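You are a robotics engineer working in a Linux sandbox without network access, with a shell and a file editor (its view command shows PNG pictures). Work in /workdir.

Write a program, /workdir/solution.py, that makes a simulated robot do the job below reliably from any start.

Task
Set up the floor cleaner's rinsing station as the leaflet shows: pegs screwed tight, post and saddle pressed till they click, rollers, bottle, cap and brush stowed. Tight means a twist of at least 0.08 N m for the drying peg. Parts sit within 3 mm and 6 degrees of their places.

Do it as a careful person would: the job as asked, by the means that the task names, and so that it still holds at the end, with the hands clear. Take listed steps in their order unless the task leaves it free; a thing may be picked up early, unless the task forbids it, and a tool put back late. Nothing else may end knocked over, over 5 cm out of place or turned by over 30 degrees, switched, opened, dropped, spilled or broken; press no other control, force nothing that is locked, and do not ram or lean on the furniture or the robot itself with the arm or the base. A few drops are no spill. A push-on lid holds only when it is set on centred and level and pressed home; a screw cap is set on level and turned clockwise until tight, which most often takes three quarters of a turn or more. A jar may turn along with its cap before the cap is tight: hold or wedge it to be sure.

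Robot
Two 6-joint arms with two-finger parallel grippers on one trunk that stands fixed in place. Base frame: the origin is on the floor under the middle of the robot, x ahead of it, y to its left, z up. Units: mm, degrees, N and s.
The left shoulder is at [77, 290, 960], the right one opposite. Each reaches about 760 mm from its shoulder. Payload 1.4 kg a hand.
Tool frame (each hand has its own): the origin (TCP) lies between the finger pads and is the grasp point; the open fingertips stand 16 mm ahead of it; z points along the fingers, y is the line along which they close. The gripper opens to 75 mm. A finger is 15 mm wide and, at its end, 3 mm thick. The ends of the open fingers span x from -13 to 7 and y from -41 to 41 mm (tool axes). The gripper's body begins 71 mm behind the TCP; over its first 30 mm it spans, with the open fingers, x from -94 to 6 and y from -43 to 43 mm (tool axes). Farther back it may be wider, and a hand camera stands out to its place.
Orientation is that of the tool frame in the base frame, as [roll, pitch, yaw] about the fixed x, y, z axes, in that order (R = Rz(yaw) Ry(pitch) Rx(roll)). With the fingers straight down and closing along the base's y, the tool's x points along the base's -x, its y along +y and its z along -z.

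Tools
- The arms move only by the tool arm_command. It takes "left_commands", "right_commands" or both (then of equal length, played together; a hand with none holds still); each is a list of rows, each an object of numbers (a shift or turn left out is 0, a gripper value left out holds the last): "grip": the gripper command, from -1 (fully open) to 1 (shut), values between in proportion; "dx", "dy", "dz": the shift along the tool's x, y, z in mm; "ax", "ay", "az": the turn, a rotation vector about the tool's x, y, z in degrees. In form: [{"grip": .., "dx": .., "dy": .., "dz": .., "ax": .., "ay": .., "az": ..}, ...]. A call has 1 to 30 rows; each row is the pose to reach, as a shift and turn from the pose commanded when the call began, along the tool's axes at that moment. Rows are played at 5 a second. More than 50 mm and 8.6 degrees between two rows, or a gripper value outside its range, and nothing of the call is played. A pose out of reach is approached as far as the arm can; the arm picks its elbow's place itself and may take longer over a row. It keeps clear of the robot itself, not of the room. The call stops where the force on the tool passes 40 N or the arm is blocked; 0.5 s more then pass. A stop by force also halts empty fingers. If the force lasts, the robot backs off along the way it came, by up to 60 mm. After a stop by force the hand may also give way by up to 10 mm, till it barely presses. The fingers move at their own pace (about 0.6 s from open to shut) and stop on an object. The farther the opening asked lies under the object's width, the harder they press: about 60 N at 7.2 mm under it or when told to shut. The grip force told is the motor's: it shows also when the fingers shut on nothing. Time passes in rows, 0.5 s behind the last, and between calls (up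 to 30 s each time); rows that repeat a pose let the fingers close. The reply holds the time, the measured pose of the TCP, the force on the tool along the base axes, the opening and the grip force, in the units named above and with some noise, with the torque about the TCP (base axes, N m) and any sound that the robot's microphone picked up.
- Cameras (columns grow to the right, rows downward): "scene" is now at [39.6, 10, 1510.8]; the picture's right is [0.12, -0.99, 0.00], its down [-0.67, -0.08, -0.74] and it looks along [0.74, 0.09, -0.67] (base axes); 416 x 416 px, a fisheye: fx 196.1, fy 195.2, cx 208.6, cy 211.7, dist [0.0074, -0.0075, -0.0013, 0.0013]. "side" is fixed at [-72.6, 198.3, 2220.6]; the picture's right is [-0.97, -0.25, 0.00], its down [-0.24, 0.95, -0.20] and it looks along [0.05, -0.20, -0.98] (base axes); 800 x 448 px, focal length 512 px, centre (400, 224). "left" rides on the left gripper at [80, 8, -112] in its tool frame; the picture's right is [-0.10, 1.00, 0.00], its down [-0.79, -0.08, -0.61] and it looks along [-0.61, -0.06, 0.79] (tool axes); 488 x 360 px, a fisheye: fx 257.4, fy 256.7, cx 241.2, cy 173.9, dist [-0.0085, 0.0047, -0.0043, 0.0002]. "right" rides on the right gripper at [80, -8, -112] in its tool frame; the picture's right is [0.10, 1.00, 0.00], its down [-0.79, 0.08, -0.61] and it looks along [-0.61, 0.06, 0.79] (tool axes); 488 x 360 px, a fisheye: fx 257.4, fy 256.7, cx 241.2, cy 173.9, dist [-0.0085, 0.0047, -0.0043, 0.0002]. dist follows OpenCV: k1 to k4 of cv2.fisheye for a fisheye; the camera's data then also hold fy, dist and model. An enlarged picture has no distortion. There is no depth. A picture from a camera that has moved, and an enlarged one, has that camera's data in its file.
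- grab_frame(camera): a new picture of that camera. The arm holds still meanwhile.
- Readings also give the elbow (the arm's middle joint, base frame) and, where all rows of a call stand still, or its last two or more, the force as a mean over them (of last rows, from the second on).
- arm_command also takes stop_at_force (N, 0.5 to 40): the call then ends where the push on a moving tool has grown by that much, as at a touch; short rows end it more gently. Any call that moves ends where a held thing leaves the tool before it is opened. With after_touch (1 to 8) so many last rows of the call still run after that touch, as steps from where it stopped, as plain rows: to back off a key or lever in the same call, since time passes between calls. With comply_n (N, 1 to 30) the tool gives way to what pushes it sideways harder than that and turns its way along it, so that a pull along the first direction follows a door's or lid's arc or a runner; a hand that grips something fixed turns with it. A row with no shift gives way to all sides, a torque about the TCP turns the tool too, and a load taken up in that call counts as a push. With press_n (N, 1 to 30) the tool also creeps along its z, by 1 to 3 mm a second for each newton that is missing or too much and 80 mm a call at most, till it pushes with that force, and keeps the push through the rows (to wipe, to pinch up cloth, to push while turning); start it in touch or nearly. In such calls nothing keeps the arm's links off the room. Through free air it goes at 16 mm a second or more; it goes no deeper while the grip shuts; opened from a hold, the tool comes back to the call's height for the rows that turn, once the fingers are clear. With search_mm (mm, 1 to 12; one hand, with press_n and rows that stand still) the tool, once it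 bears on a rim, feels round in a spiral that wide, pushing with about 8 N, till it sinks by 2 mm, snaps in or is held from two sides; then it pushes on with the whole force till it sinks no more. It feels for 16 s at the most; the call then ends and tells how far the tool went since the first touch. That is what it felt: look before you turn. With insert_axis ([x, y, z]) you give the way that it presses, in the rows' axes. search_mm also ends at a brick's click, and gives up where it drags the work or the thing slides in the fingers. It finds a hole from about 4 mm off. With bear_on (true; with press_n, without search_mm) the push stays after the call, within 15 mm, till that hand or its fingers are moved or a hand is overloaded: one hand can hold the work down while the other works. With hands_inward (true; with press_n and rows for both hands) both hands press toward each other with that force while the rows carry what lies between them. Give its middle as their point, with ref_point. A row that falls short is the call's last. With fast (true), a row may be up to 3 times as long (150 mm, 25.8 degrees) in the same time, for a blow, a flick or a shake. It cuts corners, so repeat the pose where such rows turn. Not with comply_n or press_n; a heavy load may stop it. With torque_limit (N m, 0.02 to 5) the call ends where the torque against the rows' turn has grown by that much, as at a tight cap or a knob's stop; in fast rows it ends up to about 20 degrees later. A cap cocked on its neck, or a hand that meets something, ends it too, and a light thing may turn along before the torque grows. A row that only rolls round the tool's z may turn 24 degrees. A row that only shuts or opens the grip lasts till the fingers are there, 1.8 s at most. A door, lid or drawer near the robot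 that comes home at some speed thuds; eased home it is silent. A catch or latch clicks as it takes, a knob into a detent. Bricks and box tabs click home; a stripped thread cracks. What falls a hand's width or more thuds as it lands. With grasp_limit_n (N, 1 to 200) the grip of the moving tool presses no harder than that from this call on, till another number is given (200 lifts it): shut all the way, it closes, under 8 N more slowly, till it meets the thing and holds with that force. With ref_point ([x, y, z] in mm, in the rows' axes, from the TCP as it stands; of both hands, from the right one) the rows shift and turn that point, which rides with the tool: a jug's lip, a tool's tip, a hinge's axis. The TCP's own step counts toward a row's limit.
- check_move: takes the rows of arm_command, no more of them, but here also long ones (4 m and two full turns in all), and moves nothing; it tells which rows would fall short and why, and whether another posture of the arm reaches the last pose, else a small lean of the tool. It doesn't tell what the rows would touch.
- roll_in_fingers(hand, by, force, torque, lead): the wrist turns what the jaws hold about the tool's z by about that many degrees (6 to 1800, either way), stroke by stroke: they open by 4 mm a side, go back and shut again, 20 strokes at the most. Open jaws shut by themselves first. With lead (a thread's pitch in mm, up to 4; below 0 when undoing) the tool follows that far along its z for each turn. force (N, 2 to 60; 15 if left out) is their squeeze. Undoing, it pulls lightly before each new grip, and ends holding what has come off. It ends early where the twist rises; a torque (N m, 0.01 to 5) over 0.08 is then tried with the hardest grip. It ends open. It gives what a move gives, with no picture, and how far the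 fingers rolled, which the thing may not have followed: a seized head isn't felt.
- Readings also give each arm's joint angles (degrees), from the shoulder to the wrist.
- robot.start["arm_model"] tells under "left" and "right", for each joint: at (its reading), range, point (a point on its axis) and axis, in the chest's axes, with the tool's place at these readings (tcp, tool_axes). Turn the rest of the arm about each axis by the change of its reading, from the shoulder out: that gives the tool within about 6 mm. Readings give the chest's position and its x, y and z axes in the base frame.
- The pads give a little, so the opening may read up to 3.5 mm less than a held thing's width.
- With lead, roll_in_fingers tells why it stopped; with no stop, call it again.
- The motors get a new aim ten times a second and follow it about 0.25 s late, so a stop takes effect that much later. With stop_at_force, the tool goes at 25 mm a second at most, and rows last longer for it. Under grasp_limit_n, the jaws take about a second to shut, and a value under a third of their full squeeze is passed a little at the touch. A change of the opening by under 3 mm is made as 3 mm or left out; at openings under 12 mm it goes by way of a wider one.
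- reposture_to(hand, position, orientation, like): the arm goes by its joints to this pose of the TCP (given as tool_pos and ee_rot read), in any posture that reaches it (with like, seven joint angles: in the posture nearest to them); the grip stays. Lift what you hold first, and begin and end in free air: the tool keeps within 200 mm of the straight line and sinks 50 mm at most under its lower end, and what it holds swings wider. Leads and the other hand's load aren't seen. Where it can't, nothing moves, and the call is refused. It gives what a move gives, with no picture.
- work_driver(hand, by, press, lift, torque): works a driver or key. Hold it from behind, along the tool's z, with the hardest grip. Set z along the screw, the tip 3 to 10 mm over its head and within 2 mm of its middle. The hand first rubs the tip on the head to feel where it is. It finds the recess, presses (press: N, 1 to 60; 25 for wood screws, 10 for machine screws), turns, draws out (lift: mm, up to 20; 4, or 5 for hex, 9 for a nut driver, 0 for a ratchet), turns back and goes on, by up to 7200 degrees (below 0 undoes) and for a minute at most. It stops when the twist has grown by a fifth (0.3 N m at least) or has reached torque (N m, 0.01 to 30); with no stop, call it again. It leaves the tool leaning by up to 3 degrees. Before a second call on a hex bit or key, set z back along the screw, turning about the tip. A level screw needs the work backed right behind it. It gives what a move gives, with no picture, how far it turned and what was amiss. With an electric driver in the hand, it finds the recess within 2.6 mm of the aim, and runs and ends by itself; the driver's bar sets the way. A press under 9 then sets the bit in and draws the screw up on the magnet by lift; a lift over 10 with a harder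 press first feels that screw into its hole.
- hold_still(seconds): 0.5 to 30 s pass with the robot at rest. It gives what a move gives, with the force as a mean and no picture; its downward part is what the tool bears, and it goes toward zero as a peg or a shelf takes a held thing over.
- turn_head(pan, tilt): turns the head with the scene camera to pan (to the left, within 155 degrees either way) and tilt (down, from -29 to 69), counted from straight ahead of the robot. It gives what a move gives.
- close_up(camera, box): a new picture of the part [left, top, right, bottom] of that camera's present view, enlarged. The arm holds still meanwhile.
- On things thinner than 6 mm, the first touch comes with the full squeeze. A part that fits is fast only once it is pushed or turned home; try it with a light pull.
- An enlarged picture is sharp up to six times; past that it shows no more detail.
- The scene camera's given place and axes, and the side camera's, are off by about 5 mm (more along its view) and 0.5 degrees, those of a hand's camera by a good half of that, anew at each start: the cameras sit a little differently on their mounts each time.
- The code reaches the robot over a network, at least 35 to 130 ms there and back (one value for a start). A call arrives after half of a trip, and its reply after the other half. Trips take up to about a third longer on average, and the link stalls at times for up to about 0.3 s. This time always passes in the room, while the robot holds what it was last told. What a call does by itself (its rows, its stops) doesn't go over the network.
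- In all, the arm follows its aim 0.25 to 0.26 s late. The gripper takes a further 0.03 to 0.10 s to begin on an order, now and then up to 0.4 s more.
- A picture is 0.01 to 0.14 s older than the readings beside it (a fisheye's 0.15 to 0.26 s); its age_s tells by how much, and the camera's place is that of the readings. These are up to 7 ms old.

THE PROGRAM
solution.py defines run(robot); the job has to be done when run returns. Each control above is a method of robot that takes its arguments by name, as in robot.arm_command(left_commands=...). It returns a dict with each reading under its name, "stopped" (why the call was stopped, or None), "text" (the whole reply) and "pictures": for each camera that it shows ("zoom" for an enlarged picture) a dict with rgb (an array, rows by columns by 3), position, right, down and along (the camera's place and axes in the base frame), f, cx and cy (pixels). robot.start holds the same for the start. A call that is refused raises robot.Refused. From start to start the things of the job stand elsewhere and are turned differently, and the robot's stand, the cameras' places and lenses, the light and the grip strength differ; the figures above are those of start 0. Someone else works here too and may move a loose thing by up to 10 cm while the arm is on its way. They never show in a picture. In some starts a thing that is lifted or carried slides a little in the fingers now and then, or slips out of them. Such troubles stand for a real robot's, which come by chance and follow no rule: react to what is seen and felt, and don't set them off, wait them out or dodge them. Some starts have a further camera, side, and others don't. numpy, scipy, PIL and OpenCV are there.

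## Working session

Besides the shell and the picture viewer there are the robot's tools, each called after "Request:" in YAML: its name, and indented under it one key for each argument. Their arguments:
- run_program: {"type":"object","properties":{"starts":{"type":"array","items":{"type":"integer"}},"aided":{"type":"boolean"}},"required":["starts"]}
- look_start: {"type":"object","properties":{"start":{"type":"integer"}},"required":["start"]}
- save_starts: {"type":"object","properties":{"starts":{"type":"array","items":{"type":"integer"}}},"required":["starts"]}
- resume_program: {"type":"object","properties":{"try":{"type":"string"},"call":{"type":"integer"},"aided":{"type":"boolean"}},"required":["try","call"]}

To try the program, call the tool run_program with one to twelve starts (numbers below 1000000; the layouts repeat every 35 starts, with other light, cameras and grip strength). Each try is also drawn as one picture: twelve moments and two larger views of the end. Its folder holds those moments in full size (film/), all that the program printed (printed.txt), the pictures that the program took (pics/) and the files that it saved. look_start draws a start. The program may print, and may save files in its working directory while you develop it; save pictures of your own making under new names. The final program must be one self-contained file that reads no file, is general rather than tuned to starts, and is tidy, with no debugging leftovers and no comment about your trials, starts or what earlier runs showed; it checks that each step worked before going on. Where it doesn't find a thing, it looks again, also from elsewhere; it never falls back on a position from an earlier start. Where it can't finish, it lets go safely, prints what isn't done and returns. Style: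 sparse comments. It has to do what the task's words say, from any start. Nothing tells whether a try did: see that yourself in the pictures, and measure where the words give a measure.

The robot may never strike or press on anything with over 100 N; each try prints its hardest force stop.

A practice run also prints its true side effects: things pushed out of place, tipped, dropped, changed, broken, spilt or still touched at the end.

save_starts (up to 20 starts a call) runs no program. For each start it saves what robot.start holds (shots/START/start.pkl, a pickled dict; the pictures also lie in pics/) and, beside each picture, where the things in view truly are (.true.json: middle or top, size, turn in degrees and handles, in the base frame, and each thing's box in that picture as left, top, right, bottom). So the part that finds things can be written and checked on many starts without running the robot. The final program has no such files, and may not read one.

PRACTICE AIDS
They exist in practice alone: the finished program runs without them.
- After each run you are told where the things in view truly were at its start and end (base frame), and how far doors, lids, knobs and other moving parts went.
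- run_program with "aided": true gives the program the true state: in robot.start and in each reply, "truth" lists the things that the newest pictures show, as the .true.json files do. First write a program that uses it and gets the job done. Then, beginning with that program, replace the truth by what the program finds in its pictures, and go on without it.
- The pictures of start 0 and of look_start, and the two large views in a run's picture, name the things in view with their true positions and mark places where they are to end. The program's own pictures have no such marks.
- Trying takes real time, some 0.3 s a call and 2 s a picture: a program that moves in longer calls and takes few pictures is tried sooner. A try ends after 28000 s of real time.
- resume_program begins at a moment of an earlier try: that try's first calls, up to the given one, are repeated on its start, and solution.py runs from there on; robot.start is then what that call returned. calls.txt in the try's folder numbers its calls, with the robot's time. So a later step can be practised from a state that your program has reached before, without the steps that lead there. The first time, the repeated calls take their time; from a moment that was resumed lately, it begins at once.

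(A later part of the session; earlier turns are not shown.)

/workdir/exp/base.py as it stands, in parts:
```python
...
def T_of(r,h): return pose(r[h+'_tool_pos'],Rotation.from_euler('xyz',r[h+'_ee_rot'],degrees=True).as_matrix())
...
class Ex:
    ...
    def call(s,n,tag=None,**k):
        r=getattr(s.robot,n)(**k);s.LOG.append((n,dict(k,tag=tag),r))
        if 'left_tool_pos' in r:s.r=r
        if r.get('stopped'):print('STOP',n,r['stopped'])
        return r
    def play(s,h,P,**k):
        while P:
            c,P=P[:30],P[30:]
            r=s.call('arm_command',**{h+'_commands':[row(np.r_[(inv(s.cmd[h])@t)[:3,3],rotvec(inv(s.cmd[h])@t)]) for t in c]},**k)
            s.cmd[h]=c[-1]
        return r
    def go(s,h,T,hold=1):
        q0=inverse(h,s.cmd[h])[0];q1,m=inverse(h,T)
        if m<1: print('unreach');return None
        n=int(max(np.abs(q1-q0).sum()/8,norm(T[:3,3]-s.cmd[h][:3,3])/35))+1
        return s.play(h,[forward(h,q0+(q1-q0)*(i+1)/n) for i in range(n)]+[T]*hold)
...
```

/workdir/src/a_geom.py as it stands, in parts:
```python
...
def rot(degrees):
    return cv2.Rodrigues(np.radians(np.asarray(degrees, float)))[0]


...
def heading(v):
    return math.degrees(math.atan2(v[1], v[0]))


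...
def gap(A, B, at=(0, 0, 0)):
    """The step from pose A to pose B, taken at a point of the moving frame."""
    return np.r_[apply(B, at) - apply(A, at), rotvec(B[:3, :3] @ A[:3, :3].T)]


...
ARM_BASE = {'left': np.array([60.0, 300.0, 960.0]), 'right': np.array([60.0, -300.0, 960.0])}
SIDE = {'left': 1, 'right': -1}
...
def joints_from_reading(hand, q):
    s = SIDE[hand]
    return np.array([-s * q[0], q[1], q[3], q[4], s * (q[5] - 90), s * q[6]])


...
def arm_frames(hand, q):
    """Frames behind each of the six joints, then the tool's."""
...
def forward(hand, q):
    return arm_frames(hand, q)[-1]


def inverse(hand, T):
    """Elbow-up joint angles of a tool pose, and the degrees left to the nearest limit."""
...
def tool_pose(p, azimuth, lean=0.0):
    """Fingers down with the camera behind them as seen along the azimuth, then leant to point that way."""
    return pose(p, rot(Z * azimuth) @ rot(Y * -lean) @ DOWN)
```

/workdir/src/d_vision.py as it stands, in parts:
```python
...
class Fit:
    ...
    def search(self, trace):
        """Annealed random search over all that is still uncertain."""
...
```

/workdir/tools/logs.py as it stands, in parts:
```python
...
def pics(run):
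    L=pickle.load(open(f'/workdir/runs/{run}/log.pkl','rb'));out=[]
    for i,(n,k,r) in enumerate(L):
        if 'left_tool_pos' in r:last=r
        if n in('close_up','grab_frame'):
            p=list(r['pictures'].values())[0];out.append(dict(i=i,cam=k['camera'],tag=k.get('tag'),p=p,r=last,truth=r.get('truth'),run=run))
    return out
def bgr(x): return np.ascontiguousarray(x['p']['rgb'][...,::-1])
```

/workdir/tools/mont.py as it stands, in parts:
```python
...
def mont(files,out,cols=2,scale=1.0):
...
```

```bash
cd /workdir; cat tools/fitdev.py tools/logs.py tools/mont.py; cat exp/e5.py; cat tools/kin2.py; ls shots/0 shots/0/pics runs/004_start0 runs/007_start0
```

```text
import os;os.environ['OPENBLAS_NUM_THREADS']='1'
import sys;sys.path.insert(0,'/workdir/tools')
from logs import *
for f in('src/a_geom','exp/base','src/b_shape','src/c_parts','src/d_vision','tools/shapes_dev'):exec(open(f'/workdir/{f}.py').read())
import json,os
np.set_printoptions(precision=2,suppress=True,linewidth=200)
if os.path.exists('/workdir/tools/par.json'):
    for k,v in json.load(open('/workdir/tools/par.json')).items():PAR[k].update({a:b for a,b in v.items() if a in PAR[k]})
SH={n:globals()[n.upper()] for n in PAR}
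def true_pose(t):
    n=t['name'].split()[-1];R=rot(Z*t['yaw'])@rot(X*t['tilt'])
    return n,pose(np.array(t['centre'])-R@(Z*t['size'][2]/2),R)
def overlay(view,traces,k=2,crop=True,size=None):
    im=view.rgb[...,::-1];im=(255*(im/255.)**.6).astype('u1')
    uv=np.vstack([t.pixels() for t in traces]);lo=np.maximum(uv.min(0)-12,0).astype(int);hi=np.minimum(uv.max(0)+12,view.extent).astype(int)
    if not crop:lo=np.zeros(2,int);hi=view.extent
    if size:k=size/(hi-lo).max()
    im=cv2.resize(im[lo[1]:hi[1],lo[0]:hi[0]],None,fx=k,fy=k,interpolation=cv2.INTER_CUBIC)
    for u in (uv-lo+.5)*k-.5:cv2.circle(im,tuple((u*16).astype(int)),14,(0,0,255),-1,cv2.LINE_AA,4)
    return im
def world(run):
    P=pics(run);tr=[x for x in P if x['tag']=='whole'][0]['truth']
    B=[]
    for t in tr:
        n,T=true_pose(t)
        if n in SH:b=Body(SH[n],Frame(T,(.3,.3,.05,.01,.01,.3),pivot=SH[n].middle));b.n=n;b.name=t['name'];B.append(b)
    return P,B
def view_of(x):
    C=camT(x['p'])
    if x['cam'] in SIDE:
        T=T_of(x['r'],x['cam']);F=Frame(T,(6,6,6,3,3,3));return View(x['p'],Frame(inv(T)@C,None,F)),F
    F=Frame(C,(4,4,5,.4,.4,.4));return View(x['p'],F),F
import pickle,numpy as np,cv2,sys
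sys.path.insert(0,'/workdir/tools')
from mont import mont
def pics(run):
    L=pickle.load(open(f'/workdir/runs/{run}/log.pkl','rb'));out=[]
    for i,(n,k,r) in enumerate(L):
        if 'left_tool_pos' in r:last=r
        if n in('close_up','grab_frame'):
            p=list(r['pictures'].values())[0];out.append(dict(i=i,cam=k['camera'],tag=k.get('tag'),p=p,r=last,truth=r.get('truth'),run=run))
    return out
def bgr(x): return np.ascontiguousarray(x['p']['rgb'][...,::-1])
import sys,cv2,numpy as np
def mont(files,out,cols=2,scale=1.0):
    ims=[cv2.imread(f) if isinstance(f,str) else f for f in files]
    ims=[cv2.resize(i,None,fx=scale,fy=scale,interpolation=cv2.INTER_CUBIC if scale>1 else cv2.INTER_AREA) for i in ims]
    h=max(i.shape[0] for i in ims);w=max(i.shape[1] for i in ims)
    rows=(len(ims)+cols-1)//cols
    M=np.zeros((rows*h,cols*w,3),np.uint8)
    for k,i in enumerate(ims):
        if isinstance(files[k],str): cv2.putText(i,'/'.join(files[k].split('/')[-3::2]),(3,12),0,.4,(0,0,255),1)
        M[k//cols*h:k//cols*h+i.shape[0],k%cols*w:k%cols*w+i.shape[1]]=i
    cv2.imwrite(out,M)
if __name__=='__main__':
    mont(sys.argv[4:],sys.argv[1],int(sys.argv[2]),float(sys.argv[3]))

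def run(robot):
    e=Ex(robot);h='left'
    e.go('right',tool_pose((180,-540,1020),-70,35))
    e.grip(h,1)
    print(robot.check_move(left_commands=[{'dz':-5}])['text'])
    def rep(tag):
        r=e.r;print(tag,'err',gap(e.cmd[h],T_of(r,h)),'dq',joints_from_reading(h,r[h+'_joint angles'])-inverse(h,e.cmd[h])[0],'p',r[h+'_tool_pos'],'F',r.get(h+'_mean force',r[h+'_contact_force']),r[h+'_ft_torque'])
    for p,az,ln in [((350,0,780),-45,0),((580,80,762),0,35)]:
        T=tool_pose(p,az,ln);e.go(h,shift(z=100)@T);e.go(h,T)
        for k in range(16):
            e.play(h,[shift(z=-3)@e.cmd[h]]*3,tag='press');rep('step')
            if e.r['stopped'] or abs(e.r[h+'_contact_force'][2])>27:break
        e.call('hold_still',seconds=2);rep('hold')
        e.play(h,[shift(z=10)@e.cmd[h],T,T]);rep('back')
        r=e.play(h,[T]*10,press_n=20,insert_axis=[float(v) for v in -T[2,:3]]);rep('press_n');print({k:v for k,v in r.items() if not k.startswith(('left','right','text','truth','chest'))},r['text'][-300:])
        e.play(h,[shift(z=15)@T,shift(z=30)@T,shift(z=30)@T]);rep('up30')
        e.cmd[h]=T_of(e.r,h)
        r=e.play(h,[shift(z=-5*k)@e.cmd[h] for k in range(1,9)],stop_at_force=8);rep('stopat')
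        e.cmd[h]=T_of(e.r,h)
        e.go(h,shift(z=100)@T);rep('away')
    rng=np.random.default_rng(0)
    for p,az,ln in [((500,20,860),-35,30),((350,60,860),-20,15)]:
        T=tool_pose(p,az,ln);e.go(h,T)
        for mode in ('plain','desc','dither','dither2'):
            E=[]
            for k in range(10):
                G=nudged(T,np.r_[rng.uniform(-3,3,3),0,0,0]);q=inverse(h,G)[0]
                if mode=='plain':P=[G,G]
                if mode=='desc':P=[shift(z=z)@G for z in (12,12,9,6,4,2,1,0,0)]
                if mode=='dither':P=[forward(h,q+a*np.array([.5,.7,-1,.7,.7,.7])) for a in(1,-.85,.7,-.55,.4,-.25,.1,0)]
                if mode=='dither2':P=[forward(h,q+a*np.array([.5,.7,-1,.7,.7,.7])) for a in(1,1,-.8,-.8,.6,.6,-.45,-.45,.3,.3,-.15,-.15,0)]
                e.play(h,P,tag=mode);E.append(gap(G,T_of(e.r,h)))
            print(mode,np.mean(E,0).round(2).tolist(),np.std(E,0).round(2).tolist())
    e.save()
import sys;sys.path.insert(0,'/workdir/tools')
from fitdev import *
D=pickle.load(open('/workdir/tools/kin.pkl','rb'))
def tw(p,a,t): return np.r_[np.cross(a,t-p)*math.pi/180,a]
def feats(h,d):
    Fr=arm_frames(h,d['q']);t=Fr[-1][:3,3];ax=[F[:3,:3]@a for F,a in zip(Fr,(Z,Y,Y,Y,X,Z))]
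    J=np.array([tw(F[:3,3],a,t) for F,a in zip(Fr,ax)]).T
    ms=[(1,apply(Fr[1],(0,0,132)),1.4),(2,apply(Fr[2],(122,0,50)),1.0),(3,apply(Fr[3],(40,0,-55)),.45),(4,apply(Fr[4],(0,0,-5)),.4),(5,apply(Fr[6],(-40,0,-95)),.7)]
    tau=np.array([sum(m*9.81e-3*np.cross(p-Fr[j][:3,3],-Z)@ax[j] for k,p,m in ms if k>=j) for j in range(6)])
    R=Fr[-1][:3,:3]
    return dict(off=J,grav=(J*tau)[:,1:5],sign=(J*np.tanh(tau/.05))[:,3:5],back=J*np.sign(d['dq']),gain=J*(d['q']-[0,30,90,45,0,0])/100,
      mount=np.vstack([R,np.zeros((3,3))]),mrot=np.vstack([np.zeros((3,2)),R[:,:2]]),base=np.eye(6)[:,:3],brot=np.array([tw(ARM_BASE[h],a,t) for a in(X,Y)]).T)
for use in (['base','off'],['base','off','mount','mrot'],['base','off','mount','mrot','brot'],['base','off','mount','mrot','grav'],['base','off','mount','mrot','sign'],['base','off','mount','mrot','back'],['base','off','mount','mrot','gain']):
    res=[];print(use)
    for (s,h),L in D.items():
        A=[];b=[];W=np.array([1,1,1,4,4,4])
        for d in L:
            f=feats(h,d);A.append(np.hstack([f[u] for u in use])*W[:,None]);b.append(gap(d['T'],d['Ct']@inv(d['Cr'])@d['T'])*W)
        A=np.vstack(A);b=np.hstack(b);x=np.linalg.solve(A.T@A+.02*np.eye(A.shape[1]),A.T@b);r=(b-A@x).reshape(-1,6)/W;res.append(r)
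        if use[-1] in('mrot','grav','back'):print(' ',s,h,x.round(1), 'sup %.2f'%min(d['sup'] for d in L),'rms %.2f'%np.std(b-A@x))
    print('  rms',np.vstack(res).std(0),np.abs(np.vstack(res)).max(0))
runs/004_start0:
calls.txt
film
film.png
log.pkl
pics
printed.txt
solution.py

runs/007_start0:
calls.txt
film
film.png
log.pkl
pics
printed.txt
solution.py

shots/0:
pics
start.pkl

shots/0/pics:
000_left.json
000_left.png
000_left.true.json
000_right.json
000_right.png
000_right.true.json
000_scene.json
000_scene.png
000_scene.true.json
000_side.json
000_side.png
000_side.true.json
```

View /workdir/start0/pics/000_scene.png

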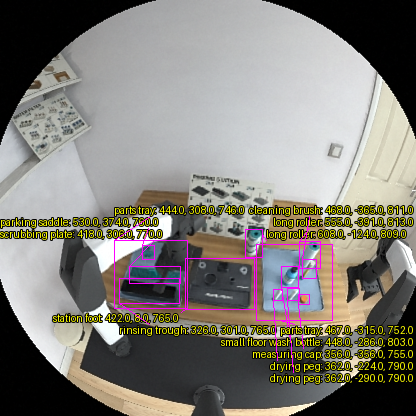

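```bash
cd /workdir; cat > /tmp/a.py <<'E'
import sys;sys.path.insert(0,'/workdir/tools')
from logs import *
P=pics('004_start0')
print([(x['i'],x['cam'],x['tag']) for x in P])
ims=[]
for s in (0,3,5,12):
    P=pics(f'004_start{s}')
    ims+=[bgr(x) for x in P if x['tag']=='whole' and x['cam']=='scene'][:1]
mont(ims,'/workdir/v/a.png',2,1.5)
for t in [x for x in P if x['tag']=='whole'][0]['truth']:print(t)
E
python3 /tmp/a.py; cat tools/lay.py; ls v
```

```text
[(2, 'left', 'fingers'), (3, 'left', 'tips'), (5, 'right', 'fingers'), (6, 'right', 'tips'), (9, 'scene', 'whole'), (10, 'scene', 'station foot'), (11, 'side', 'station foot'), (12, 'scene', 'rinsing trough'), (13, 'side', 'rinsing trough'), (14, 'scene', 'scrubbing plate'), (15, 'side', 'scrubbing plate'), (16, 'scene', 'long roller'), (17, 'side', 'long roller'), (18, 'scene', 'long roller'), (19, 'side', 'long roller'), (20, 'scene', 'small floor wash bottle'), (21, 'side', 'small floor wash bottle'), (22, 'scene', 'measuring cap'), (23, 'side', 'measuring cap'), (24, 'scene', 'cleaning brush'), (25, 'side', 'cleaning brush'), (26, 'scene', 'parking post'), (27, 'side', 'parking post'), (28, 'scene', 'parking saddle'), (29, 'side', 'parking saddle'), (30, 'scene', 'drying peg'), (31, 'side', 'drying peg'), (32, 'scene', 'drying peg'), (33, 'side', 'drying peg'), (34, 'scene', 'parts tray'), (35, 'side', 'parts tray'), (37, 'left', 'cal'), (39, 'left', 'cal'), (41, 'left', 'cal'), (43, 'left', 'cal'), (46, 'left', 'cal'), (48, 'left', 'cal'), (50, 'left', 'cal'), (52, 'left', 'cal'), (54, 'left', 'cal'), (56, 'left', 'cal'), (58, 'left', 'cal'), (60, 'left', 'cal'), (62, 'left', 'cal'), (64, 'left', 'cal'), (67, 'left', 'rinsing trough'), (69, 'left', 'scrubbing plate'), (71, 'left', 'parking post'), (73, 'left',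 'parking saddle'), (76, 'right', 'cal'), (78, 'right', 'cal'), (80, 'right', 'cal'), (82, 'right', 'cal'), (84, 'right', 'cal'), (86, 'right', 'cal'), (88, 'right', 'cal'), (90, 'right', 'cal'), (92, 'right', 'cal'), (94, 'right', 'cal'), (96, 'right', 'cal'), (98, 'right', 'cal'), (100, 'right', 'cal'), (102, 'right', 'cal'), (104, 'right', 'long roller'), (106, 'right', 'long roller'), (108, 'right', 'small floor wash bottle'), (110, 'right', 'measuring cap'), (112, 'right', 'cleaning brush'), (114, 'right', 'drying peg'), (116, 'right', 'drying peg')]
{'name': 'station foot', 'centre': [287.0, -98.0, 765.0], 'size': [264.0, 216.0, 50.0], 'yaw': 102.0, 'tilt': 0, 'foot_top_z': [740.0, 790.0]}
{'name': 'rinsing trough', 'centre': [259.0, 221.0, 765.0], 'size': [240.0, 58.0, 42.0], 'yaw': -92.0, 'tilt': 0, 'foot_top_z': [744.0, 786.0]}
{'name': 'scrubbing plate', 'centre': [351.0, 217.0, 770.0], 'size': [232.0, 50.0, 52.0], 'yaw': -92.0, 'tilt': 0, 'foot_top_z': [744.0, 796.0]}
{'name': 'long roller', 'centre': [452.0, -346.0, 813.0], 'size': [57.0, 54.0, 139.0], 'yaw': -121.0, 'tilt': 0, 'foot_top_z': [744.0, 883.0]}
{'name': 'long roller', 'centre': [462.0, -494.0, 813.0], 'size': [57.0, 54.0, 139.0], 'yaw': 0.0, 'tilt': 0, 'foot_top_z': [744.0, 883.0]}
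{'name': 'small floor wash bottle', 'centre': [336.0, -352.0, 803.0], 'size': [46.0, 46.0, 119.0], 'yaw': 172.0, 'tilt': 0, 'foot_top_z': [744.0, 863.0]}
{'name': 'measuring cap', 'centre': [323.0, -450.0, 755.0], 'size': [35.0, 35.0, 22.0], 'yaw': 19.0, 'tilt': 0, 'foot_top_z': [744.0, 766.0]}
{'name': 'cleaning brush', 'centre': [374.0, -470.0, 811.0], 'size': [23.0, 23.0, 134.0], 'yaw': -87.0, 'tilt': 0, 'foot_top_z': [744.0, 878.0]}
{'name': 'parking post', 'centre': [504.0, 149.0, 759.0], 'size': [40.0, 30.0, 126.0], 'yaw': 4.0, 'tilt': 90, 'foot_top_z': [744.0, 774.0]}
{'name': 'parking saddle', 'centre': [504.0, 271.0, 760.0], 'size': [56.0, 31.0, 46.0], 'yaw': 132.0, 'tilt': 90, 'foot_top_z': [744.0, 775.0]}
{'name': 'drying peg', 'centre': [261.0, -336.0, 790.0], 'size': [18.0, 18.0, 92.0], 'yaw': -87.0, 'tilt': 0, 'foot_top_z': [744.0, 836.0]}
{'name': 'drying peg', 'centre': [264.0, -402.0, 790.0], 'size': [18.0, 18.0, 92.0], 'yaw': -87.0, 'tilt': 0, 'foot_top_z': [744.0, 836.0]}
{'name': 'parts tray', 'centre': [370.0, -421.0, 752.0], 'size': [280.0, 330.0, 24.0], 'yaw': -87.0, 'tilt': 0, 'foot_top_z': [740.0, 764.0]}
import pickle,json,glob,sys
import numpy as np
for s in map(int,sys.argv[1:]):
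    d=pickle.load(open(f'shots/{s}/start.pkl','rb'))
    T={}
    for f in glob.glob(f'shots/{s}/pics/*.true.json'):
        for t in json.load(open(f))['things']: T[(t['name'],tuple(t['centre']))]=t
    print('==',s,list(d['pictures']),d['chest position'],d['chest axes'][0],d['left_tool_pos'],d['right_tool_pos'],d['head pan, tilt'])
    print('; '.join(f"{k[0].split()[-1]} {[int(x) for x in t['centre']]} y{int(t['yaw'])}"+(f" t{t['tilt']}" if t['tilt'] else '') for k,t in sorted(T.items())))
a.png
b.png
c.png
```

View /workdir/v/a.png

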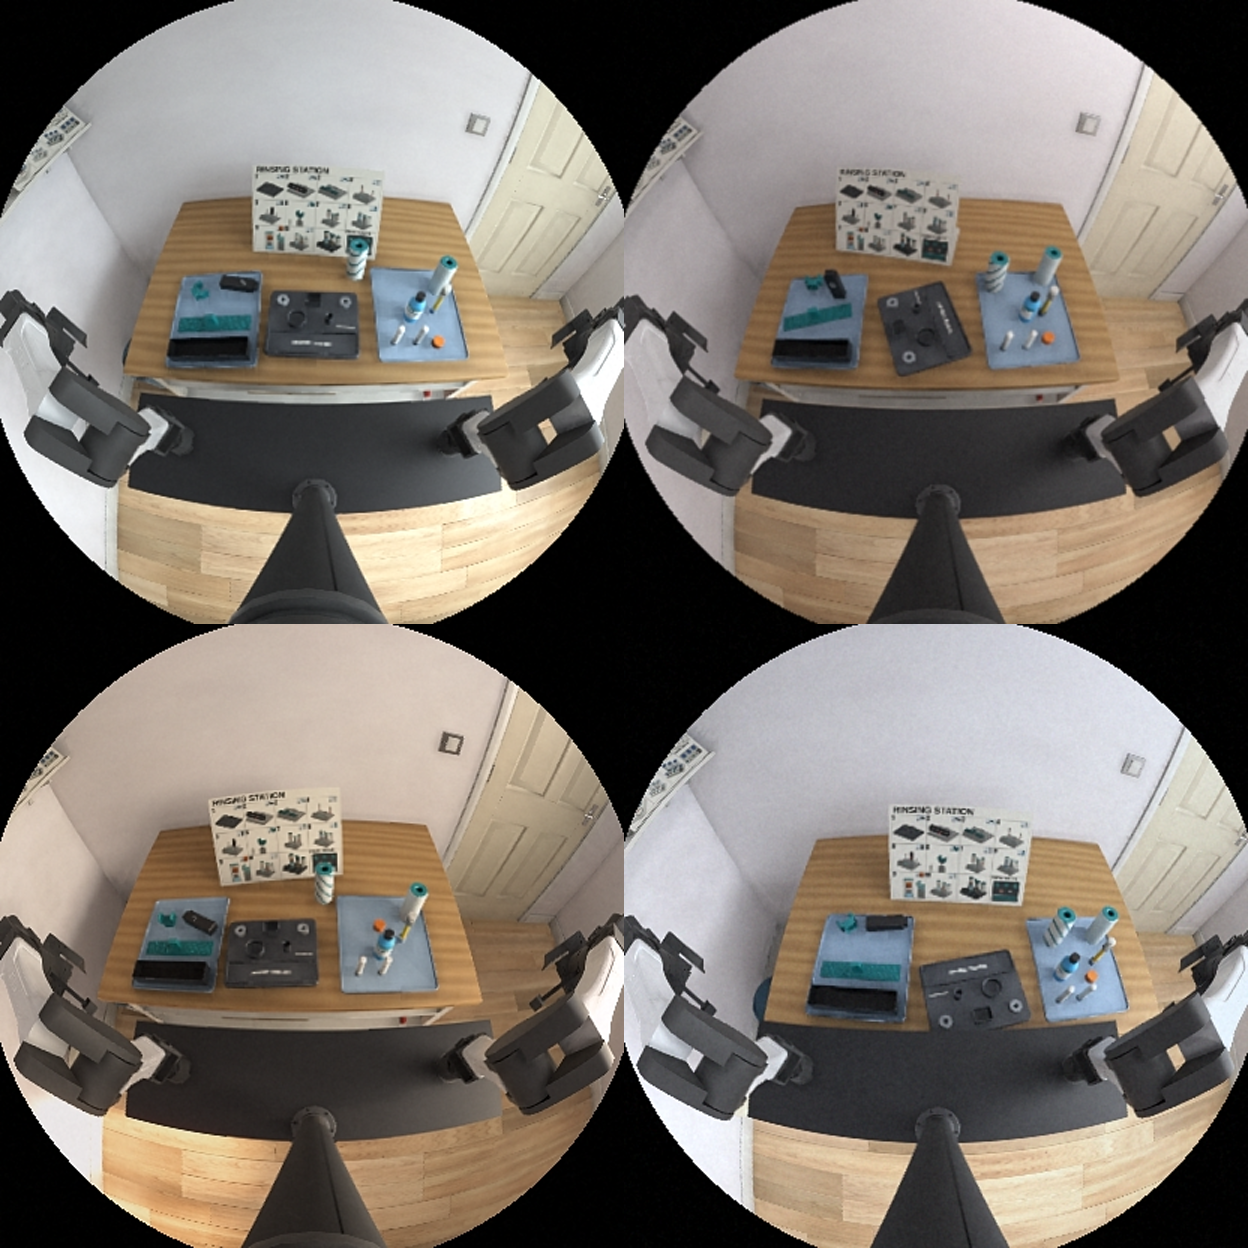

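```bash
cd /workdir; cp src/a_geom.py exp/geom0.py; cat > exp/e6.py <<'E'

def run(robot):
    e=Ex(robot)
    def sync(h):
        r=e.r;t=r['time_s']
        try:
            e.cmd[h]=T_of(r,h)
            e.call('reposture_to',hand=h,position=r[h+'_tool_pos'],orientation=r[h+'_ee_rot'],like=r[h+'_joint angles'])
            print('sync',e.r['time_s']-t,gap(e.cmd[h],T_of(e.r,h)),e.r['text'][:150])
        except robot.Refused as x:print('refused',x)
    park={h:tool_pose((180,540*s,1020),70*s,35) for h,s in SIDE.items()}
    for h in SIDE:
        sync(h);e.go(h,park[h])
    rng=np.random.default_rng(0);D=[]
    for h,s in SIDE.items():
        for k in range(16):
            while 1:
                p=np.array([rng.uniform(280,600),s*rng.uniform(-100,400),rng.uniform(950,1000)])
                T=tool_pose(p,heading(p-ARM_BASE[h])+rng.uniform(-60,60),rng.uniform(0,45))
                if inverse(h,T)[1]>8:break
            q0=inverse(h,e.cmd[h])[0];e.go(h,T);D.append((h,'big',q0,inverse(h,T)[0],e.r))
            if k<2:e.call('hold_still',seconds=3);D.append((h,'hold',inverse(h,T)[0],inverse(h,T)[0],e.r))
            if k%4==0:
                sg=rng.choice([-1,1],6)
                for d in [.3]*7+[-.3]*7:
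                    q0=inverse(h,e.cmd[h])[0];q=q0+d*sg;e.play(h,[forward(h,q)]);D.append((h,'small',q0,q,e.r))
            else:
                sg=rng.choice([-1,1],6)
                for d in (2.5,-2.5):
                    q0=inverse(h,e.cmd[h])[0];q=q0+d*sg;e.play(h,[forward(h,q0+d*sg*a) for a in(.5,.8,1)]);D.append((h,'mid',q0,q,e.r))
        sync(h)
        e.go(h,park[h])
    pickle.dump(D,open('lag.pkl','wb'))
E
cat exp/geom0.py exp/base.py exp/e6.py > solution.py
```

```text
(no output)
```

Request:
run_program:
  starts: [0,3]
  aided: true

```text
start 0: the program ran to its end; ended at 345 s after 208 calls; force stops 0; side effects: none; picture: runs/008_start0/film.png
truly, at the start (base frame, mm): station foot middle [422.0, 8.0, 765.0], turned -92.0 degrees; rinsing trough middle [326.0, 301.0, 765.0], turned -87.0 degrees; scrubbing plate middle [418.0, 306.0, 770.0], turned -87.0 degrees; long roller middle [608.0, -124.0, 809.0], turned 88.0 degrees; long roller middle [555.0, -391.0, 813.0], turned -5.0 degrees; small floor wash bottle middle [448.0, -286.0, 803.0], turned -128.0 degrees; measuring cap middle [356.0, -356.0, 755.0], turned 143.0 degrees; cleaning brush middle [468.0, -365.0, 811.0], turned -90.0 degrees; parking post middle [555.0, 241.0, 759.0], turned -9.0 degrees; parking saddle middle [530.0, 374.0, 760.0], turned 40.0 degrees; drying peg middle [362.0, -224.0, 790.0], turned -90.0 degrees; drying peg middle [362.0, -290.0, 790.0], turned -90.0 degrees; parts tray middle [444.0, 308.0, 746.0], turned -87.0 degrees; parts tray middle [467.0, -315.0, 752.0], turned -90.0 degrees
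truly, at the end (base frame, mm): station foot middle [422.0, 8.0, 765.0], turned -92.0 degrees; rinsing trough middle [326.0, 301.0, 765.0], turned -87.0 degrees; scrubbing plate middle [418.0, 306.0, 770.0], turned -87.0 degrees; long roller middle [608.0, -124.0, 809.0], turned 88.0 degrees; long roller middle [555.0, -391.0, 813.0], turned -5.0 degrees; small floor wash bottle middle [448.0, -286.0, 803.0], turned -128.0 degrees; measuring cap middle [356.0, -356.0, 755.0], turned 143.0 degrees; cleaning brush middle [468.0, -365.0, 811.0], turned -90.0 degrees; parking post middle [555.0, 241.0, 759.0], turned -9.0 degrees; parking saddle middle [530.0, 374.0, 760.0], turned 40.0 degrees; drying peg middle [362.0, -224.0, 790.0], turned -90.0 degrees; drying peg middle [362.0, -290.0, 790.0], turned -90.0 degrees; parts tray middle [444.0, 308.0, 746.0], turned -87.0 degrees
sync 0.8 [ 0.1 -0.1  0.   0.   0.   0. ] time_s: 0.8
left_tool_pos: [304.3, 139.8, 962.5]
left_ee_rot: [179.8, 0.2, 180.0]
left_contact_force: [0.2, 0.2, 0.7]
left_ft_torque: [-0.01, -0.02, 0
sync 0.8000000000000007 [0. 0. 0. 0. 0. 0.] time_s: 7.4
left_tool_pos: [180.9, 540.6, 1020.5]
left_ee_rot: [180.0, 34.7, -110.1]
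left_contact_force: [0.8, -0.2, 1.2]
left_ft_torque: [-0.02, -0.0
sync 0.799999999999983 [ 0.2 -0.4 -0.2  0.   0.1  0. ] time_s: 173.6
left_tool_pos: [390.9, 396.8, 964.5]
left_ee_rot: [-179.9, 39.1, 158.7]
left_contact_force: [-1.4, -0.7, -0.5]
left_ft_torque: [0.02, 0.
sync 0.8000000000000114 [-0.4  0.1  0.   0.   0.   0. ] time_s: 337.6
left_tool_pos: [180.4, 540.1, 1020.8]
left_ee_rot: [-179.9, 35.0, -110.2]
left_contact_force: [0.3, -0.2, 0.0]
left_ft_torque: [0.03, -0

start 3: the program ran to its end; ended at 343 s after 208 calls; force stops 0; side effects: none; picture: runs/008_start3/film.png
truly, at the start (base frame, mm): station foot middle [429.0, 46.0, 765.0], turned 18.0 degrees; rinsing trough middle [336.0, 365.0, 765.0], turned -89.0 degrees; scrubbing plate middle [458.0, 379.0, 770.0], turned -77.0 degrees; long roller middle [571.0, -173.0, 813.0], turned 24.0 degrees; long roller middle [603.0, -344.0, 813.0], turned 174.0 degrees; small floor wash bottle middle [461.0, -263.0, 803.0], turned 165.0 degrees; measuring cap middle [382.0, -318.0, 755.0], turned -114.0 degrees; cleaning brush middle [470.0, -317.0, 811.0], turned -87.0 degrees; parking post middle [541.0, 314.0, 807.0], turned -89.0 degrees; parking saddle middle [588.0, 417.0, 760.0], turned 94.0 degrees; drying peg middle [357.0, -182.0, 790.0], turned -87.0 degrees; drying peg middle [360.0, -248.0, 790.0], turned -87.0 degrees; parts tray middle [466.0, -267.0, 752.0], turned -87.0 degrees; parts tray middle [454.0, 367.0, 746.0], turned -89.0 degrees
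truly, at the end (base frame, mm): station foot middle [429.0, 46.0, 765.0], turned 18.0 degrees; rinsing trough middle [336.0, 365.0, 765.0], turned -89.0 degrees; scrubbing plate middle [458.0, 379.0, 770.0], turned -77.0 degrees; long roller middle [571.0, -173.0, 813.0], turned 24.0 degrees; long roller middle [603.0, -344.0, 813.0], turned 174.0 degrees; small floor wash bottle middle [461.0, -263.0, 803.0], turned 165.0 degrees; measuring cap middle [382.0, -318.0, 755.0], turned -114.0 degrees; cleaning brush middle [470.0, -317.0, 811.0], turned -87.0 degrees; parking post middle [541.0, 314.0, 807.0], turned -89.0 degrees; parking saddle middle [588.0, 417.0, 760.0], turned 94.0 degrees; drying peg middle [357.0, -182.0, 790.0], turned -87.0 degrees; drying peg middle [360.0, -248.0, 790.0], turned -87.0 degrees; parts tray middle [454.0, 367.0, 746.0], turned -89.0 degrees
sync 0.8 [ 0.  -0.1  0.   0.   0.   0. ] time_s: 0.8
left_tool_pos: [313.4, 114.5, 963.2]
left_ee_rot: [-179.7, -0.1, 179.9]
left_contact_force: [1.0, -0.4, 0.0]
left_ft_torque: [0.02, 0.0, 0
sync 0.7000000000000002 [-0.1  0.   0.   0.   0.   0. ] time_s: 7.9
left_tool_pos: [181.9, 539.7, 1019.7]
left_ee_rot: [179.9, 34.8, -110.1]
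left_contact_force: [0.4, 0.6, 0.4]
left_ft_torque: [0.01, -0.01,
sync 0.8000000000000114 [ 0.1 -0.5 -0.1  0.   0.   0. ] time_s: 173.4
left_tool_pos: [390.5, 396.0, 964.6]
left_ee_rot: [-179.3, 39.0, 159.1]
left_contact_force: [0.8, -0.3, 0.7]
left_ft_torque: [-0.01, 0.0
sync 0.6999999999999886 [-0.5  0.3  0.2  0.1  0.2  0.1] time_s: 334.9
left_tool_pos: [180.9, 540.6, 1020.8]
left_ee_rot: [-179.9, 35.2, -110.1]
left_contact_force: [0.9, 0.6, 0.0]
left_ft_torque: [0.01, -0.
```

```bash
cd /workdir; cat > tools/lag.py <<'E'
import os;os.environ['OPENBLAS_NUM_THREADS']='1'
import pickle
for f in('exp/geom0','exp/base'):exec(open(f'/workdir/{f}.py').read())
np.set_printoptions(precision=2,suppress=True,linewidth=200)
def jac(h,q):
    Fr=arm_frames(h,q);t=Fr[-1][:3,3];ax=[F[:3,:3]@a for F,a in zip(Fr,(Z,Y,Y,Y,X,Z))]
    return np.array([np.r_[np.cross(a,t-F[:3,3])/1000,a] for F,a in zip(Fr,ax)]).T
for s in (0,3):
    D=pickle.load(open(f'runs/008_start{s}/lag.pkl','rb'))
    for H in SIDE:
        for kind in('big','mid'):
            S=[];L=[]
            for h,k,q0,q1,r in D:
                if h==H and k==kind:S.append(np.sign(q1-q0)*(abs(q1-q0)>2));L.append(inverse(h,T_of(r,h))[0]-q1)
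            S=np.array(S);L=np.array(L)
            o=[]
            for j in range(6):
                m=S[:,j]!=0;A=np.c_[S[m,j],np.ones(m.sum())];x=np.linalg.lstsq(A,L[m,j],rcond=None)[0];o.append([*x,np.std(L[m,j]-A@x)])
            o=np.array(o).T;print(s,H,kind,'f',o[0],'b',o[1],'sd',o[2])
        L=[];Tq=[];dd=[]
        for h,k,q0,q1,r in D:
            if h==H:
                q=inverse(h,T_of(r,h))[0];L.append(q-q1);Tq.append(jac(h,q).T@np.r_[r[h+'_contact_force'],r[h+'_ft_torque']]);dd.append(q-joints_from_reading(h,r[h+'_joint angles']))
        L=np.radians(L);Tq=np.array(Tq)
        print('   K',np.array([np.polyfit(L[:,j],Tq[:,j],1)[0] for j in range(6)]),'corr',np.array([np.corrcoef(L[:,j],Tq[:,j])[0,1] for j in range(6)]),'ik-read',np.mean(dd,0),np.std(dd,0))
for h,k,q0,q1,r in D[:24]:print(k,np.sign(q1-q0),inverse(h,T_of(r,h))[0]-q1,joints_from_reading(h,r[h+'_joint angles'])-q1,r['time_s'])
E
python3 tools/lag.py; head -c 2500 runs/007_start0/printed.txt
```

```text
0 left big f [-0.18 -0.28 -0.21 -0.16 -0.33 -0.28] b [-0.06  0.09 -0.1   0.05  0.03  0.1 ] sd [0.09 0.22 0.28 0.28 0.12 0.12]
0 left mid f [-0.13 -0.33 -0.23 -0.18 -0.27 -0.22] b [-0.09  0.19 -0.21  0.15  0.1   0.07] sd [0.14 0.17 0.24 0.17 0.13 0.21]
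   K [ 6.08 12.01 15.76 45.16  6.3  -1.38] corr [ 0.05  0.16  0.09  0.28  0.28 -0.06] ik-read [ 0.    0.   -0.    0.    0.   -0.01] [0.04 0.05 0.07 0.07 0.05 0.05]
0 right big f [-0.17 -0.37 -0.32 -0.22 -0.29 -0.28] b [ 0.03 -0.07  0.13  0.01 -0.01 -0.07] sd [0.13 0.16 0.28 0.21 0.15 0.19]
0 right mid f [-0.13 -0.31 -0.17 -0.16 -0.26 -0.23] b [ 0.01 -0.04  0.16 -0.06 -0.01 -0.  ] sd [0.11 0.27 0.31 0.25 0.15 0.16]
   K [30.24  0.64 28.85 33.74  0.86  2.58] corr [0.35 0.01 0.15 0.2  0.04 0.13] ik-read [-0. -0. -0. -0. -0. -0.] [0.04 0.06 0.07 0.06 0.05 0.05]
3 left big f [-0.14 -0.26 -0.18 -0.17 -0.18 -0.15] b [-0.01 -0.01 -0.1   0.12 -0.03 -0.01] sd [0.11 0.15 0.23 0.19 0.12 0.15]
3 left mid f [-0.17 -0.29 -0.23 -0.17 -0.26 -0.22] b [ 0.01  0.12 -0.07  0.05 -0.06 -0.  ] sd [0.09 0.17 0.15 0.17 0.13 0.17]
   K [24.   -6.31 49.37  1.88  6.46  2.51] corr [ 0.23 -0.09  0.27  0.02  0.24  0.1 ] ik-read [-0.   -0.   -0.    0.    0.   -0.01] [0.04 0.05 0.06 0.06 0.05 0.05]
3 right big f [-0.08 -0.29 -0.12 -0.09 -0.26 -0.2 ] b [-0.06 -0.03  0.13 -0.07  0.   -0.  ] sd [0.09 0.2  0.23 0.21 0.17 0.16]
3 right mid f [-0.16 -0.29 -0.2  -0.26 -0.28 -0.19] b [ 0.04 -0.01  0.18 -0.05 -0.01 -0.06] sd [0.09 0.3  0.36 0.29 0.15 0.14]
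   K [23.43 -7.51 29.71  5.18  0.7   4.07] corr [ 0.24 -0.08  0.15  0.03  0.03  0.17] ik-read [-0.01 -0.    0.01  0.    0.    0.  ] [0.03 0.06 0.08 0.07 0.05 0.05]
big [-1.  1. -1.  1. -1. -1.] [ 0.   -0.52  0.42 -0.14  0.46  0.4 ] [ 0.   -0.47  0.39 -0.18  0.4   0.44] 23.6
hold [0. 0. 0. 0. 0. 0.] [ 0.   -0.52  0.42 -0.14  0.46  0.4 ] [ 0.   -0.47  0.39 -0.18  0.4   0.44] 27.2
small [1. 1. 1. 1. 1. 1.] [-0.19 -0.69  0.49 -0.54  0.08  0.12] [-0.2  -0.67  0.39 -0.48  0.1   0.14] 28.0
small [1. 1. 1. 1. 1. 1.] [-0.2  -0.4  -0.05  0.12  0.03 -0.21] [-0.2  -0.47  0.19 -0.08 -0.   -0.16] 28.7
small [1. 1. 1. 1. 1. 1.] [-0.08 -0.62  0.31 -0.35 -0.24 -0.08] [-0.1  -0.57  0.19 -0.18 -0.3  -0.16] 29.5
small [1. 1. 1. 1. 1. 1.] [-0.09 -0.43 -0.04 -0.13 -0.14 -0.08] [-0.1  -0.37 -0.11 -0.08 -0.2  -0.16] 30.3
small [1. 1. 1. 1. 1. 1.] [-0.1  -0.43 -0.15 -0.14 -0.21 -0.09] [-0.1  -0.37 -0.21 -0.08 -0.2  -0.06] 31.1
small [1. 1. 1. 1. 1. 1.] [-0.22 -0.56  0.19 -0.36 -0.13  0.07] [-0.2  -0.47  0.09 -0.28 -0.1   0.04] 31.8
small [1. 1. 1. 1. 1. 1.] [-0.14 -0.55  0.03 -0.01 -0.27 -0.28] [-0.1  -0.47 -0.01  0.02 -0.3  -0.26] 32.6
small [-1. -1. -1. -1. -1. -1.] [-0.01  0.17 -0.63  0.75 -0.02 -0.06] [ 0.    0.13 -0.61  0.72 -0.   -0.06] 33.4
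small [-1. -1. -1. -1. -1. -1.] [ 0.17  0.19 -0.02  0.35 -0.01  0.12] [ 0.1   0.13 -0.01  0.32  0.1   0.24] 34.1
small [-1. -1. -1. -1. -1. -1.] [0.29 0.37 0.11 0.15 0.08 0.09] [0.3  0.33 0.09 0.22 0.1  0.04] 34.9
small [-1. -1. -1. -1. -1. -1.] [ 0.22  0.55 -0.08  0.45  0.17 -0.02] [0.2  0.43 0.09 0.32 0.2  0.04] 35.7
small [-1. -1. -1. -1. -1. -1.] [0.14 0.37 0.13 0.23 0.27 0.05] [0.1  0.43 0.09 0.32 0.2  0.04] 36.5
small [-1. -1. -1. -1. -1. -1.] [ 0.16  0.17  0.58 -0.02  0.24  0.2 ] [ 0.1   0.13  0.69 -0.18  0.3   0.24] 37.2
small [-1. -1. -1. -1. -1. -1.] [0.04 0.28 0.33 0.08 0.34 0.28] [0.   0.33 0.39 0.02 0.4  0.34] 38.0
big [ 1. -1.  1. -1. -1. -1.] [ 0.07  0.3  -0.19  0.17 -0.02 -0.18] [ 0.06  0.32 -0.22  0.16  0.   -0.17] 41.6
hold [0. 0. 0. 0. 0. 0.] [ 0.02  0.27 -0.15  0.13 -0.01 -0.13] [ 0.06  0.32 -0.22  0.16  0.   -0.17] 45.1
mid [ 1. -1.  1.  1.  1. -1.] [-0.14  0.6  -0.49 -0.05 -0.41  0.09] [-0.14  0.62 -0.42 -0.04 -0.5   0.03] 46.3
mid [-1.  1. -1. -1. -1.  1.] [ 0.07 -0.24  0.36  0.17  0.42  0.05] [ 0.06 -0.28  0.38  0.16  0.4   0.03] 47.5
big [-1. -1.  1. -1.  1.  1.] [-0.01  0.06 -0.04 -0.   -0.22 -0.05] [ 0.07  0.08 -0.02 -0.09 -0.28 -0.12] 53.4
mid [-1.  1.  1.  1. -1.  1.] [ 0.22 -0.25 -0.12 -0.3   0.29 -0.51] [ 0.27 -0.22 -0.12 -0.29  0.22 -0.52] 54.6
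mid [ 1. -1. -1. -1.  1. -1.] [-0.1   0.46  0.14  0.17 -0.49  0.09] [-0.13  0.48  0.18  0.21 -0.48  0.18] 55.8
big [ 1.  1. -1. -1. -1. -1.] [-0.14 -0.22  0.03  0.14  0.14  0.23] [-0.11 -0.21 -0.1   0.26  0.11  0.16] 60.8
every row is in reach
step err [ 1.4 -0.9  1.8 -0.4 -0.2  0.2] dq [ 0.1 -0.3 -0.1 -0.1 -0.1  0.1] p [351.4, -0.9, 778.8] F [-1.72, 2.08, 0.77] [-0.01, 0.0, -0.01]
step err [ 1.9 -0.9  3.3 -0.4 -0.3  0.2] dq [ 0.2 -0.4 -0.3  0.1  0.   0. ] p [351.9, -0.9, 777.3] F [0.02, -0.54, 1.05] [0.0, -0.01, 0.02]
step err [ 2.2 -1.3  4.5 -0.5 -0.4  0.2] dq [ 0.1 -0.5 -0.2  0.1  0.   0.1] p [352.2, -1.3, 775.5] F [0.12, 0.21, 2.29] [-0.02, -0.02, 0.0]
step err [ 2.1 -1.6  7.3 -0.5 -0.4  0.2] dq [ 0.1 -0.8 -0.4  0.6  0.   0.1] p [352.1, -1.6, 775.3] F [1.41, -1.37, 2.88] [-0.01, -0.02, 0.01]
step err [ 2.1 -1.7 10.1 -0.5 -0.4  0.2] dq [ 0.1 -1.  -0.5  1.   0.   0.1] p [352.1, -1.7, 775.1] F [-0.83, 0.82, 4.32] [-0.03, -0.03, -0.01]
step err [ 2.1 -1.7 13.  -0.5 -0.4  0.2] dq [ 0.1 -1.4 -0.6  1.4  0.   0.1] p [352.1, -1.7, 775.0] F [-1.22, 1.15, 4.86] [-0.03, -0.04, 0.01]
step err [ 2.  -1.6 15.7 -0.5 -0.4  0.2] dq [ 0.1 -1.7 -0.8  1.9  0.   0.1] p [352.0, -1.6, 774.7] F [-0.87, 0.48, 6.69] [-0.04, -0.09, -0.01]
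step err [ 1.9 -1.8 18.5 -0.5 -0.4  0.2] dq [ 0.1 -2.  -0.9  2.2  0.   0.1] p [351.9, -1.8, 774.5] F [-0.52, 0.68, 7.85] [-0.02, -0.06, 0.02]
step err [ 2.1 -1.5 21.3 -0.5 -0.4  0.2] dq [ 0.1 -2.4 -1.   2.6  0.   0.1] p [352.1, -1.5, 774.3] F [-0.92, 1.02, 8.83] [-0.03, -0.04, 0.03]
step err [ 2.  -1.5 24.  -0.5 -0.4  0.2] dq [ 0.1 -2.6 -1.1  3.1  0.   0.1] p [352.0, -1.5, 774.0] F [-2.08, 2.07, 9.9] [-0.06, -0.06, 0.01]
step err [ 1.9 -1.7 26.7 -0.5 -0.4  0.2] dq [ 0.1 -2.9 -1.2  3.5  0.   0.1] p [351.9, -1.7, 773.7] F [-1.93, 2.35, 10.84] [-0.08, -0.08, 0.04]
step err [ 1.8 -1.8 29.6 -0.5 -0.4  0.1] dq [-0.  -3.3 -1.2  3.9  0.   0.1] p [351.8, -1.8, 773.6] F [-0.74, 1.39, 12.5] [-0.04, -0.06, 0.04]
step err [ 1.7 -1.8 32.6 -0.4 -0.4  0.2] dq [ 0.1 -3.6 -1.3  4.4  0.   0.1] p [351.7, -1.8, 773.6] F [-1.73, 1.27, 12.96] [-0.04, -0.09, -0.01]
step err [ 1.7 -1.8 35.5 -0.4 -0.4  0.2] dq [ 0.1 -3.9 -1.5  4.8  0.   0.1] p [351.7, -1.8, 773.5] F [-3.2, 2.86, 13.99] [-0.07, -0.06, 0.01]
step err [ 1.7 -1.8 38.3 -0.4 -0.4  0.2] dq [ 0.1 -4.3 -1.5  5.2  0.   0.1] p [351.7, -1.8, 773.3] F [-2.39, 2.92, 15.4] [-0.1, -0.11, -0.02]
step err [ 1.7 -1.8 41.1 -0.4 -0.4  0.2] dq [-0.  -4.6 -1.5  5.6  0.   0.1] p [351.7, -1.8, 773.1] F [-3.57, 3.41, 16.06] [-0.05, -0.07, -0.02]
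hold err [ 1.7 -1.8 41.1 -0.4 -0.4  0.2] dq [-0.  -4.6 -1.5  5.6  0.   0.1] p [351.7, -1.8, 773.1] F [-3.32, 3.33, 15.67] [-0.09, -0.06, -0.01]
back err [-0.9  1.  -3.4  0.3  0.3  0.1] dq [ 0.1  0.4  0.1 -
```

```bash
cd /workdir; cat > tools/lag2.py <<'E'
exec(open('tools/lag.py').read().split('for s in')[0])
L=pickle.load(open('runs/007_start0/log.pkl','rb'))
import re
lines=[l for l in open('runs/007_start0/printed.txt') if l.startswith('step')]
R=[r for n,k,r in L if k.get('tag')=='press'];h='left'
dq=np.array([np.array(re.search(r'dq \[(.*?)\]',l)[1].split(),float) for l in lines])
tau=np.array([jac(h,joints_from_reading(h,r[h+'_joint angles'])).T@np.r_[r[h+'_mean force'],r[h+'_ft_torque']] for r in R])
for sl in(slice(3,16),slice(19,None)):
    print([np.polyfit(np.radians(dq[sl,j]),tau[sl,j],1).round(2) for j in (1,2,3)])
for l in lines[16::2]:print(l.strip())
f=np.array([.15,.3,.21,.18,.27,.22])
for s in (0,3):
    D=pickle.load(open(f'runs/008_start{s}/lag.pkl','rb'))
    for kind in('big','mid'):
        E0=[];E1=[];F=[]
        for h,k,q0,q1,r in D:
            if k==kind and abs(q1-q0).min()>1:
                Rz=rot(Z*-q1[0]);B=np.kron(np.eye(2),Rz)
                E0.append(B@gap(forward(h,q1),T_of(r,h)));E1.append(B@gap(forward(h,q1-f*np.sign(q1-q0)),T_of(r,h)));F.append(B@np.r_[r[h+'_contact_force'],r[h+'_ft_torque']])
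        print(s,kind,np.std(E0,0),np.mean(E1,0),np.std(E1,0),'F',np.std(F,0))
E
python3 tools/lag2.py
```

```text
[array([67.39, -0.48]), array([45.65, -0.39]), array([18.27, -0.16])]
[array([64.19, -1.15]), array([-48.82,  -1.34]), array([24.58, -0.22])]
step err [ 3.4 -4.5  2.6 -0.6 -0.6 -0.4] dq [-0.2  0.2 -0.9 -0.3 -0.4 -0.1] p [583.4, 75.5, 761.6] F [-0.25, -0.04, 0.9] [0.0, 0.03, -0.01]
step err [ 4.2 -4.8  5.8 -0.7 -0.8 -0.5] dq [-0.2 -0.1 -0.8 -0.1 -0.4 -0.1] p [584.2, 75.2, 758.8] F [-0.64, 0.14, 2.48] [0.03, 0.04, -0.01]
step err [ 4.1 -4.9 11.4 -0.7 -0.8 -0.5] dq [-0.2 -0.8 -0.9  0.6 -0.4 -0.1] p [584.1, 75.1, 758.4] F [-2.34, 0.8, 4.46] [-0.05, 0.06, -0.02]
step err [ 4.1 -4.9 17.  -0.6 -0.9 -0.4] dq [-0.2 -1.5 -0.8  1.3 -0.2 -0.1] p [584.1, 75.1, 758.0] F [-4.05, 1.19, 7.44] [-0.03, 0.07, 0.0]
step err [ 4.2 -4.8 22.2 -0.6 -0.9 -0.4] dq [-0.2 -2.2 -0.8  1.9 -0.2 -0.1] p [584.2, 75.2, 757.2] F [-6.56, 2.63, 8.61] [-0.07, 0.06, -0.04]
step err [ 4.2 -4.9 27.9 -0.6 -0.9 -0.4] dq [-0.2 -2.9 -0.9  2.7 -0.2 -0.1] p [584.2, 75.1, 756.9] F [-7.79, 2.55, 11.52] [-0.08, 0.05, 0.03]
step err [ 4.2 -4.9 33.4 -0.4 -0.9 -0.4] dq [-0.3 -3.5 -1.   3.6 -0.  -0.1] p [584.2, 75.1, 756.4] F [-11.29, 4.34, 14.12] [-0.05, 0.08, 0.01]
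step err [ 4.2 -4.9 39.  -0.3 -0.9 -0.3] dq [-0.3 -4.3 -0.9  4.3  0.1 -0.2] p [584.2, 75.1, 756.0] F [-13.28, 4.64, 15.72] [-0.05, 0.05, 0.02]
0 big [1.35 1.23 1.07 0.23 0.22 0.33] [-0.13 -0.06 -0.22  0.02  0.06  0.01] [1.01 0.75 0.6  0.13 0.12 0.13] F [2.5  0.57 0.9  0.02 0.03 0.04]
0 mid [1.54 1.19 2.27 0.29 0.4  0.29] [-0.03 -0.1  -0.4   0.03  0.09  0.01] [0.86 0.65 1.1  0.12 0.18 0.13] F [3.58 0.68 1.82 0.03 0.04 0.04]
3 big [0.77 1.18 1.32 0.18 0.25 0.29] [-0.12 -0.11 -0.07 -0.04 -0.01 -0.04] [0.79 0.71 0.67 0.11 0.16 0.14] F [2.9  0.55 1.17 0.02 0.03 0.03]
3 mid [1.32 1.32 2.38 0.29 0.4  0.26] [-0.21  0.11 -0.67 -0.02  0.12 -0.02] [0.57 0.57 1.31 0.14 0.24 0.12] F [3.53 0.79 1.54 0.03 0.04 0.04]
```

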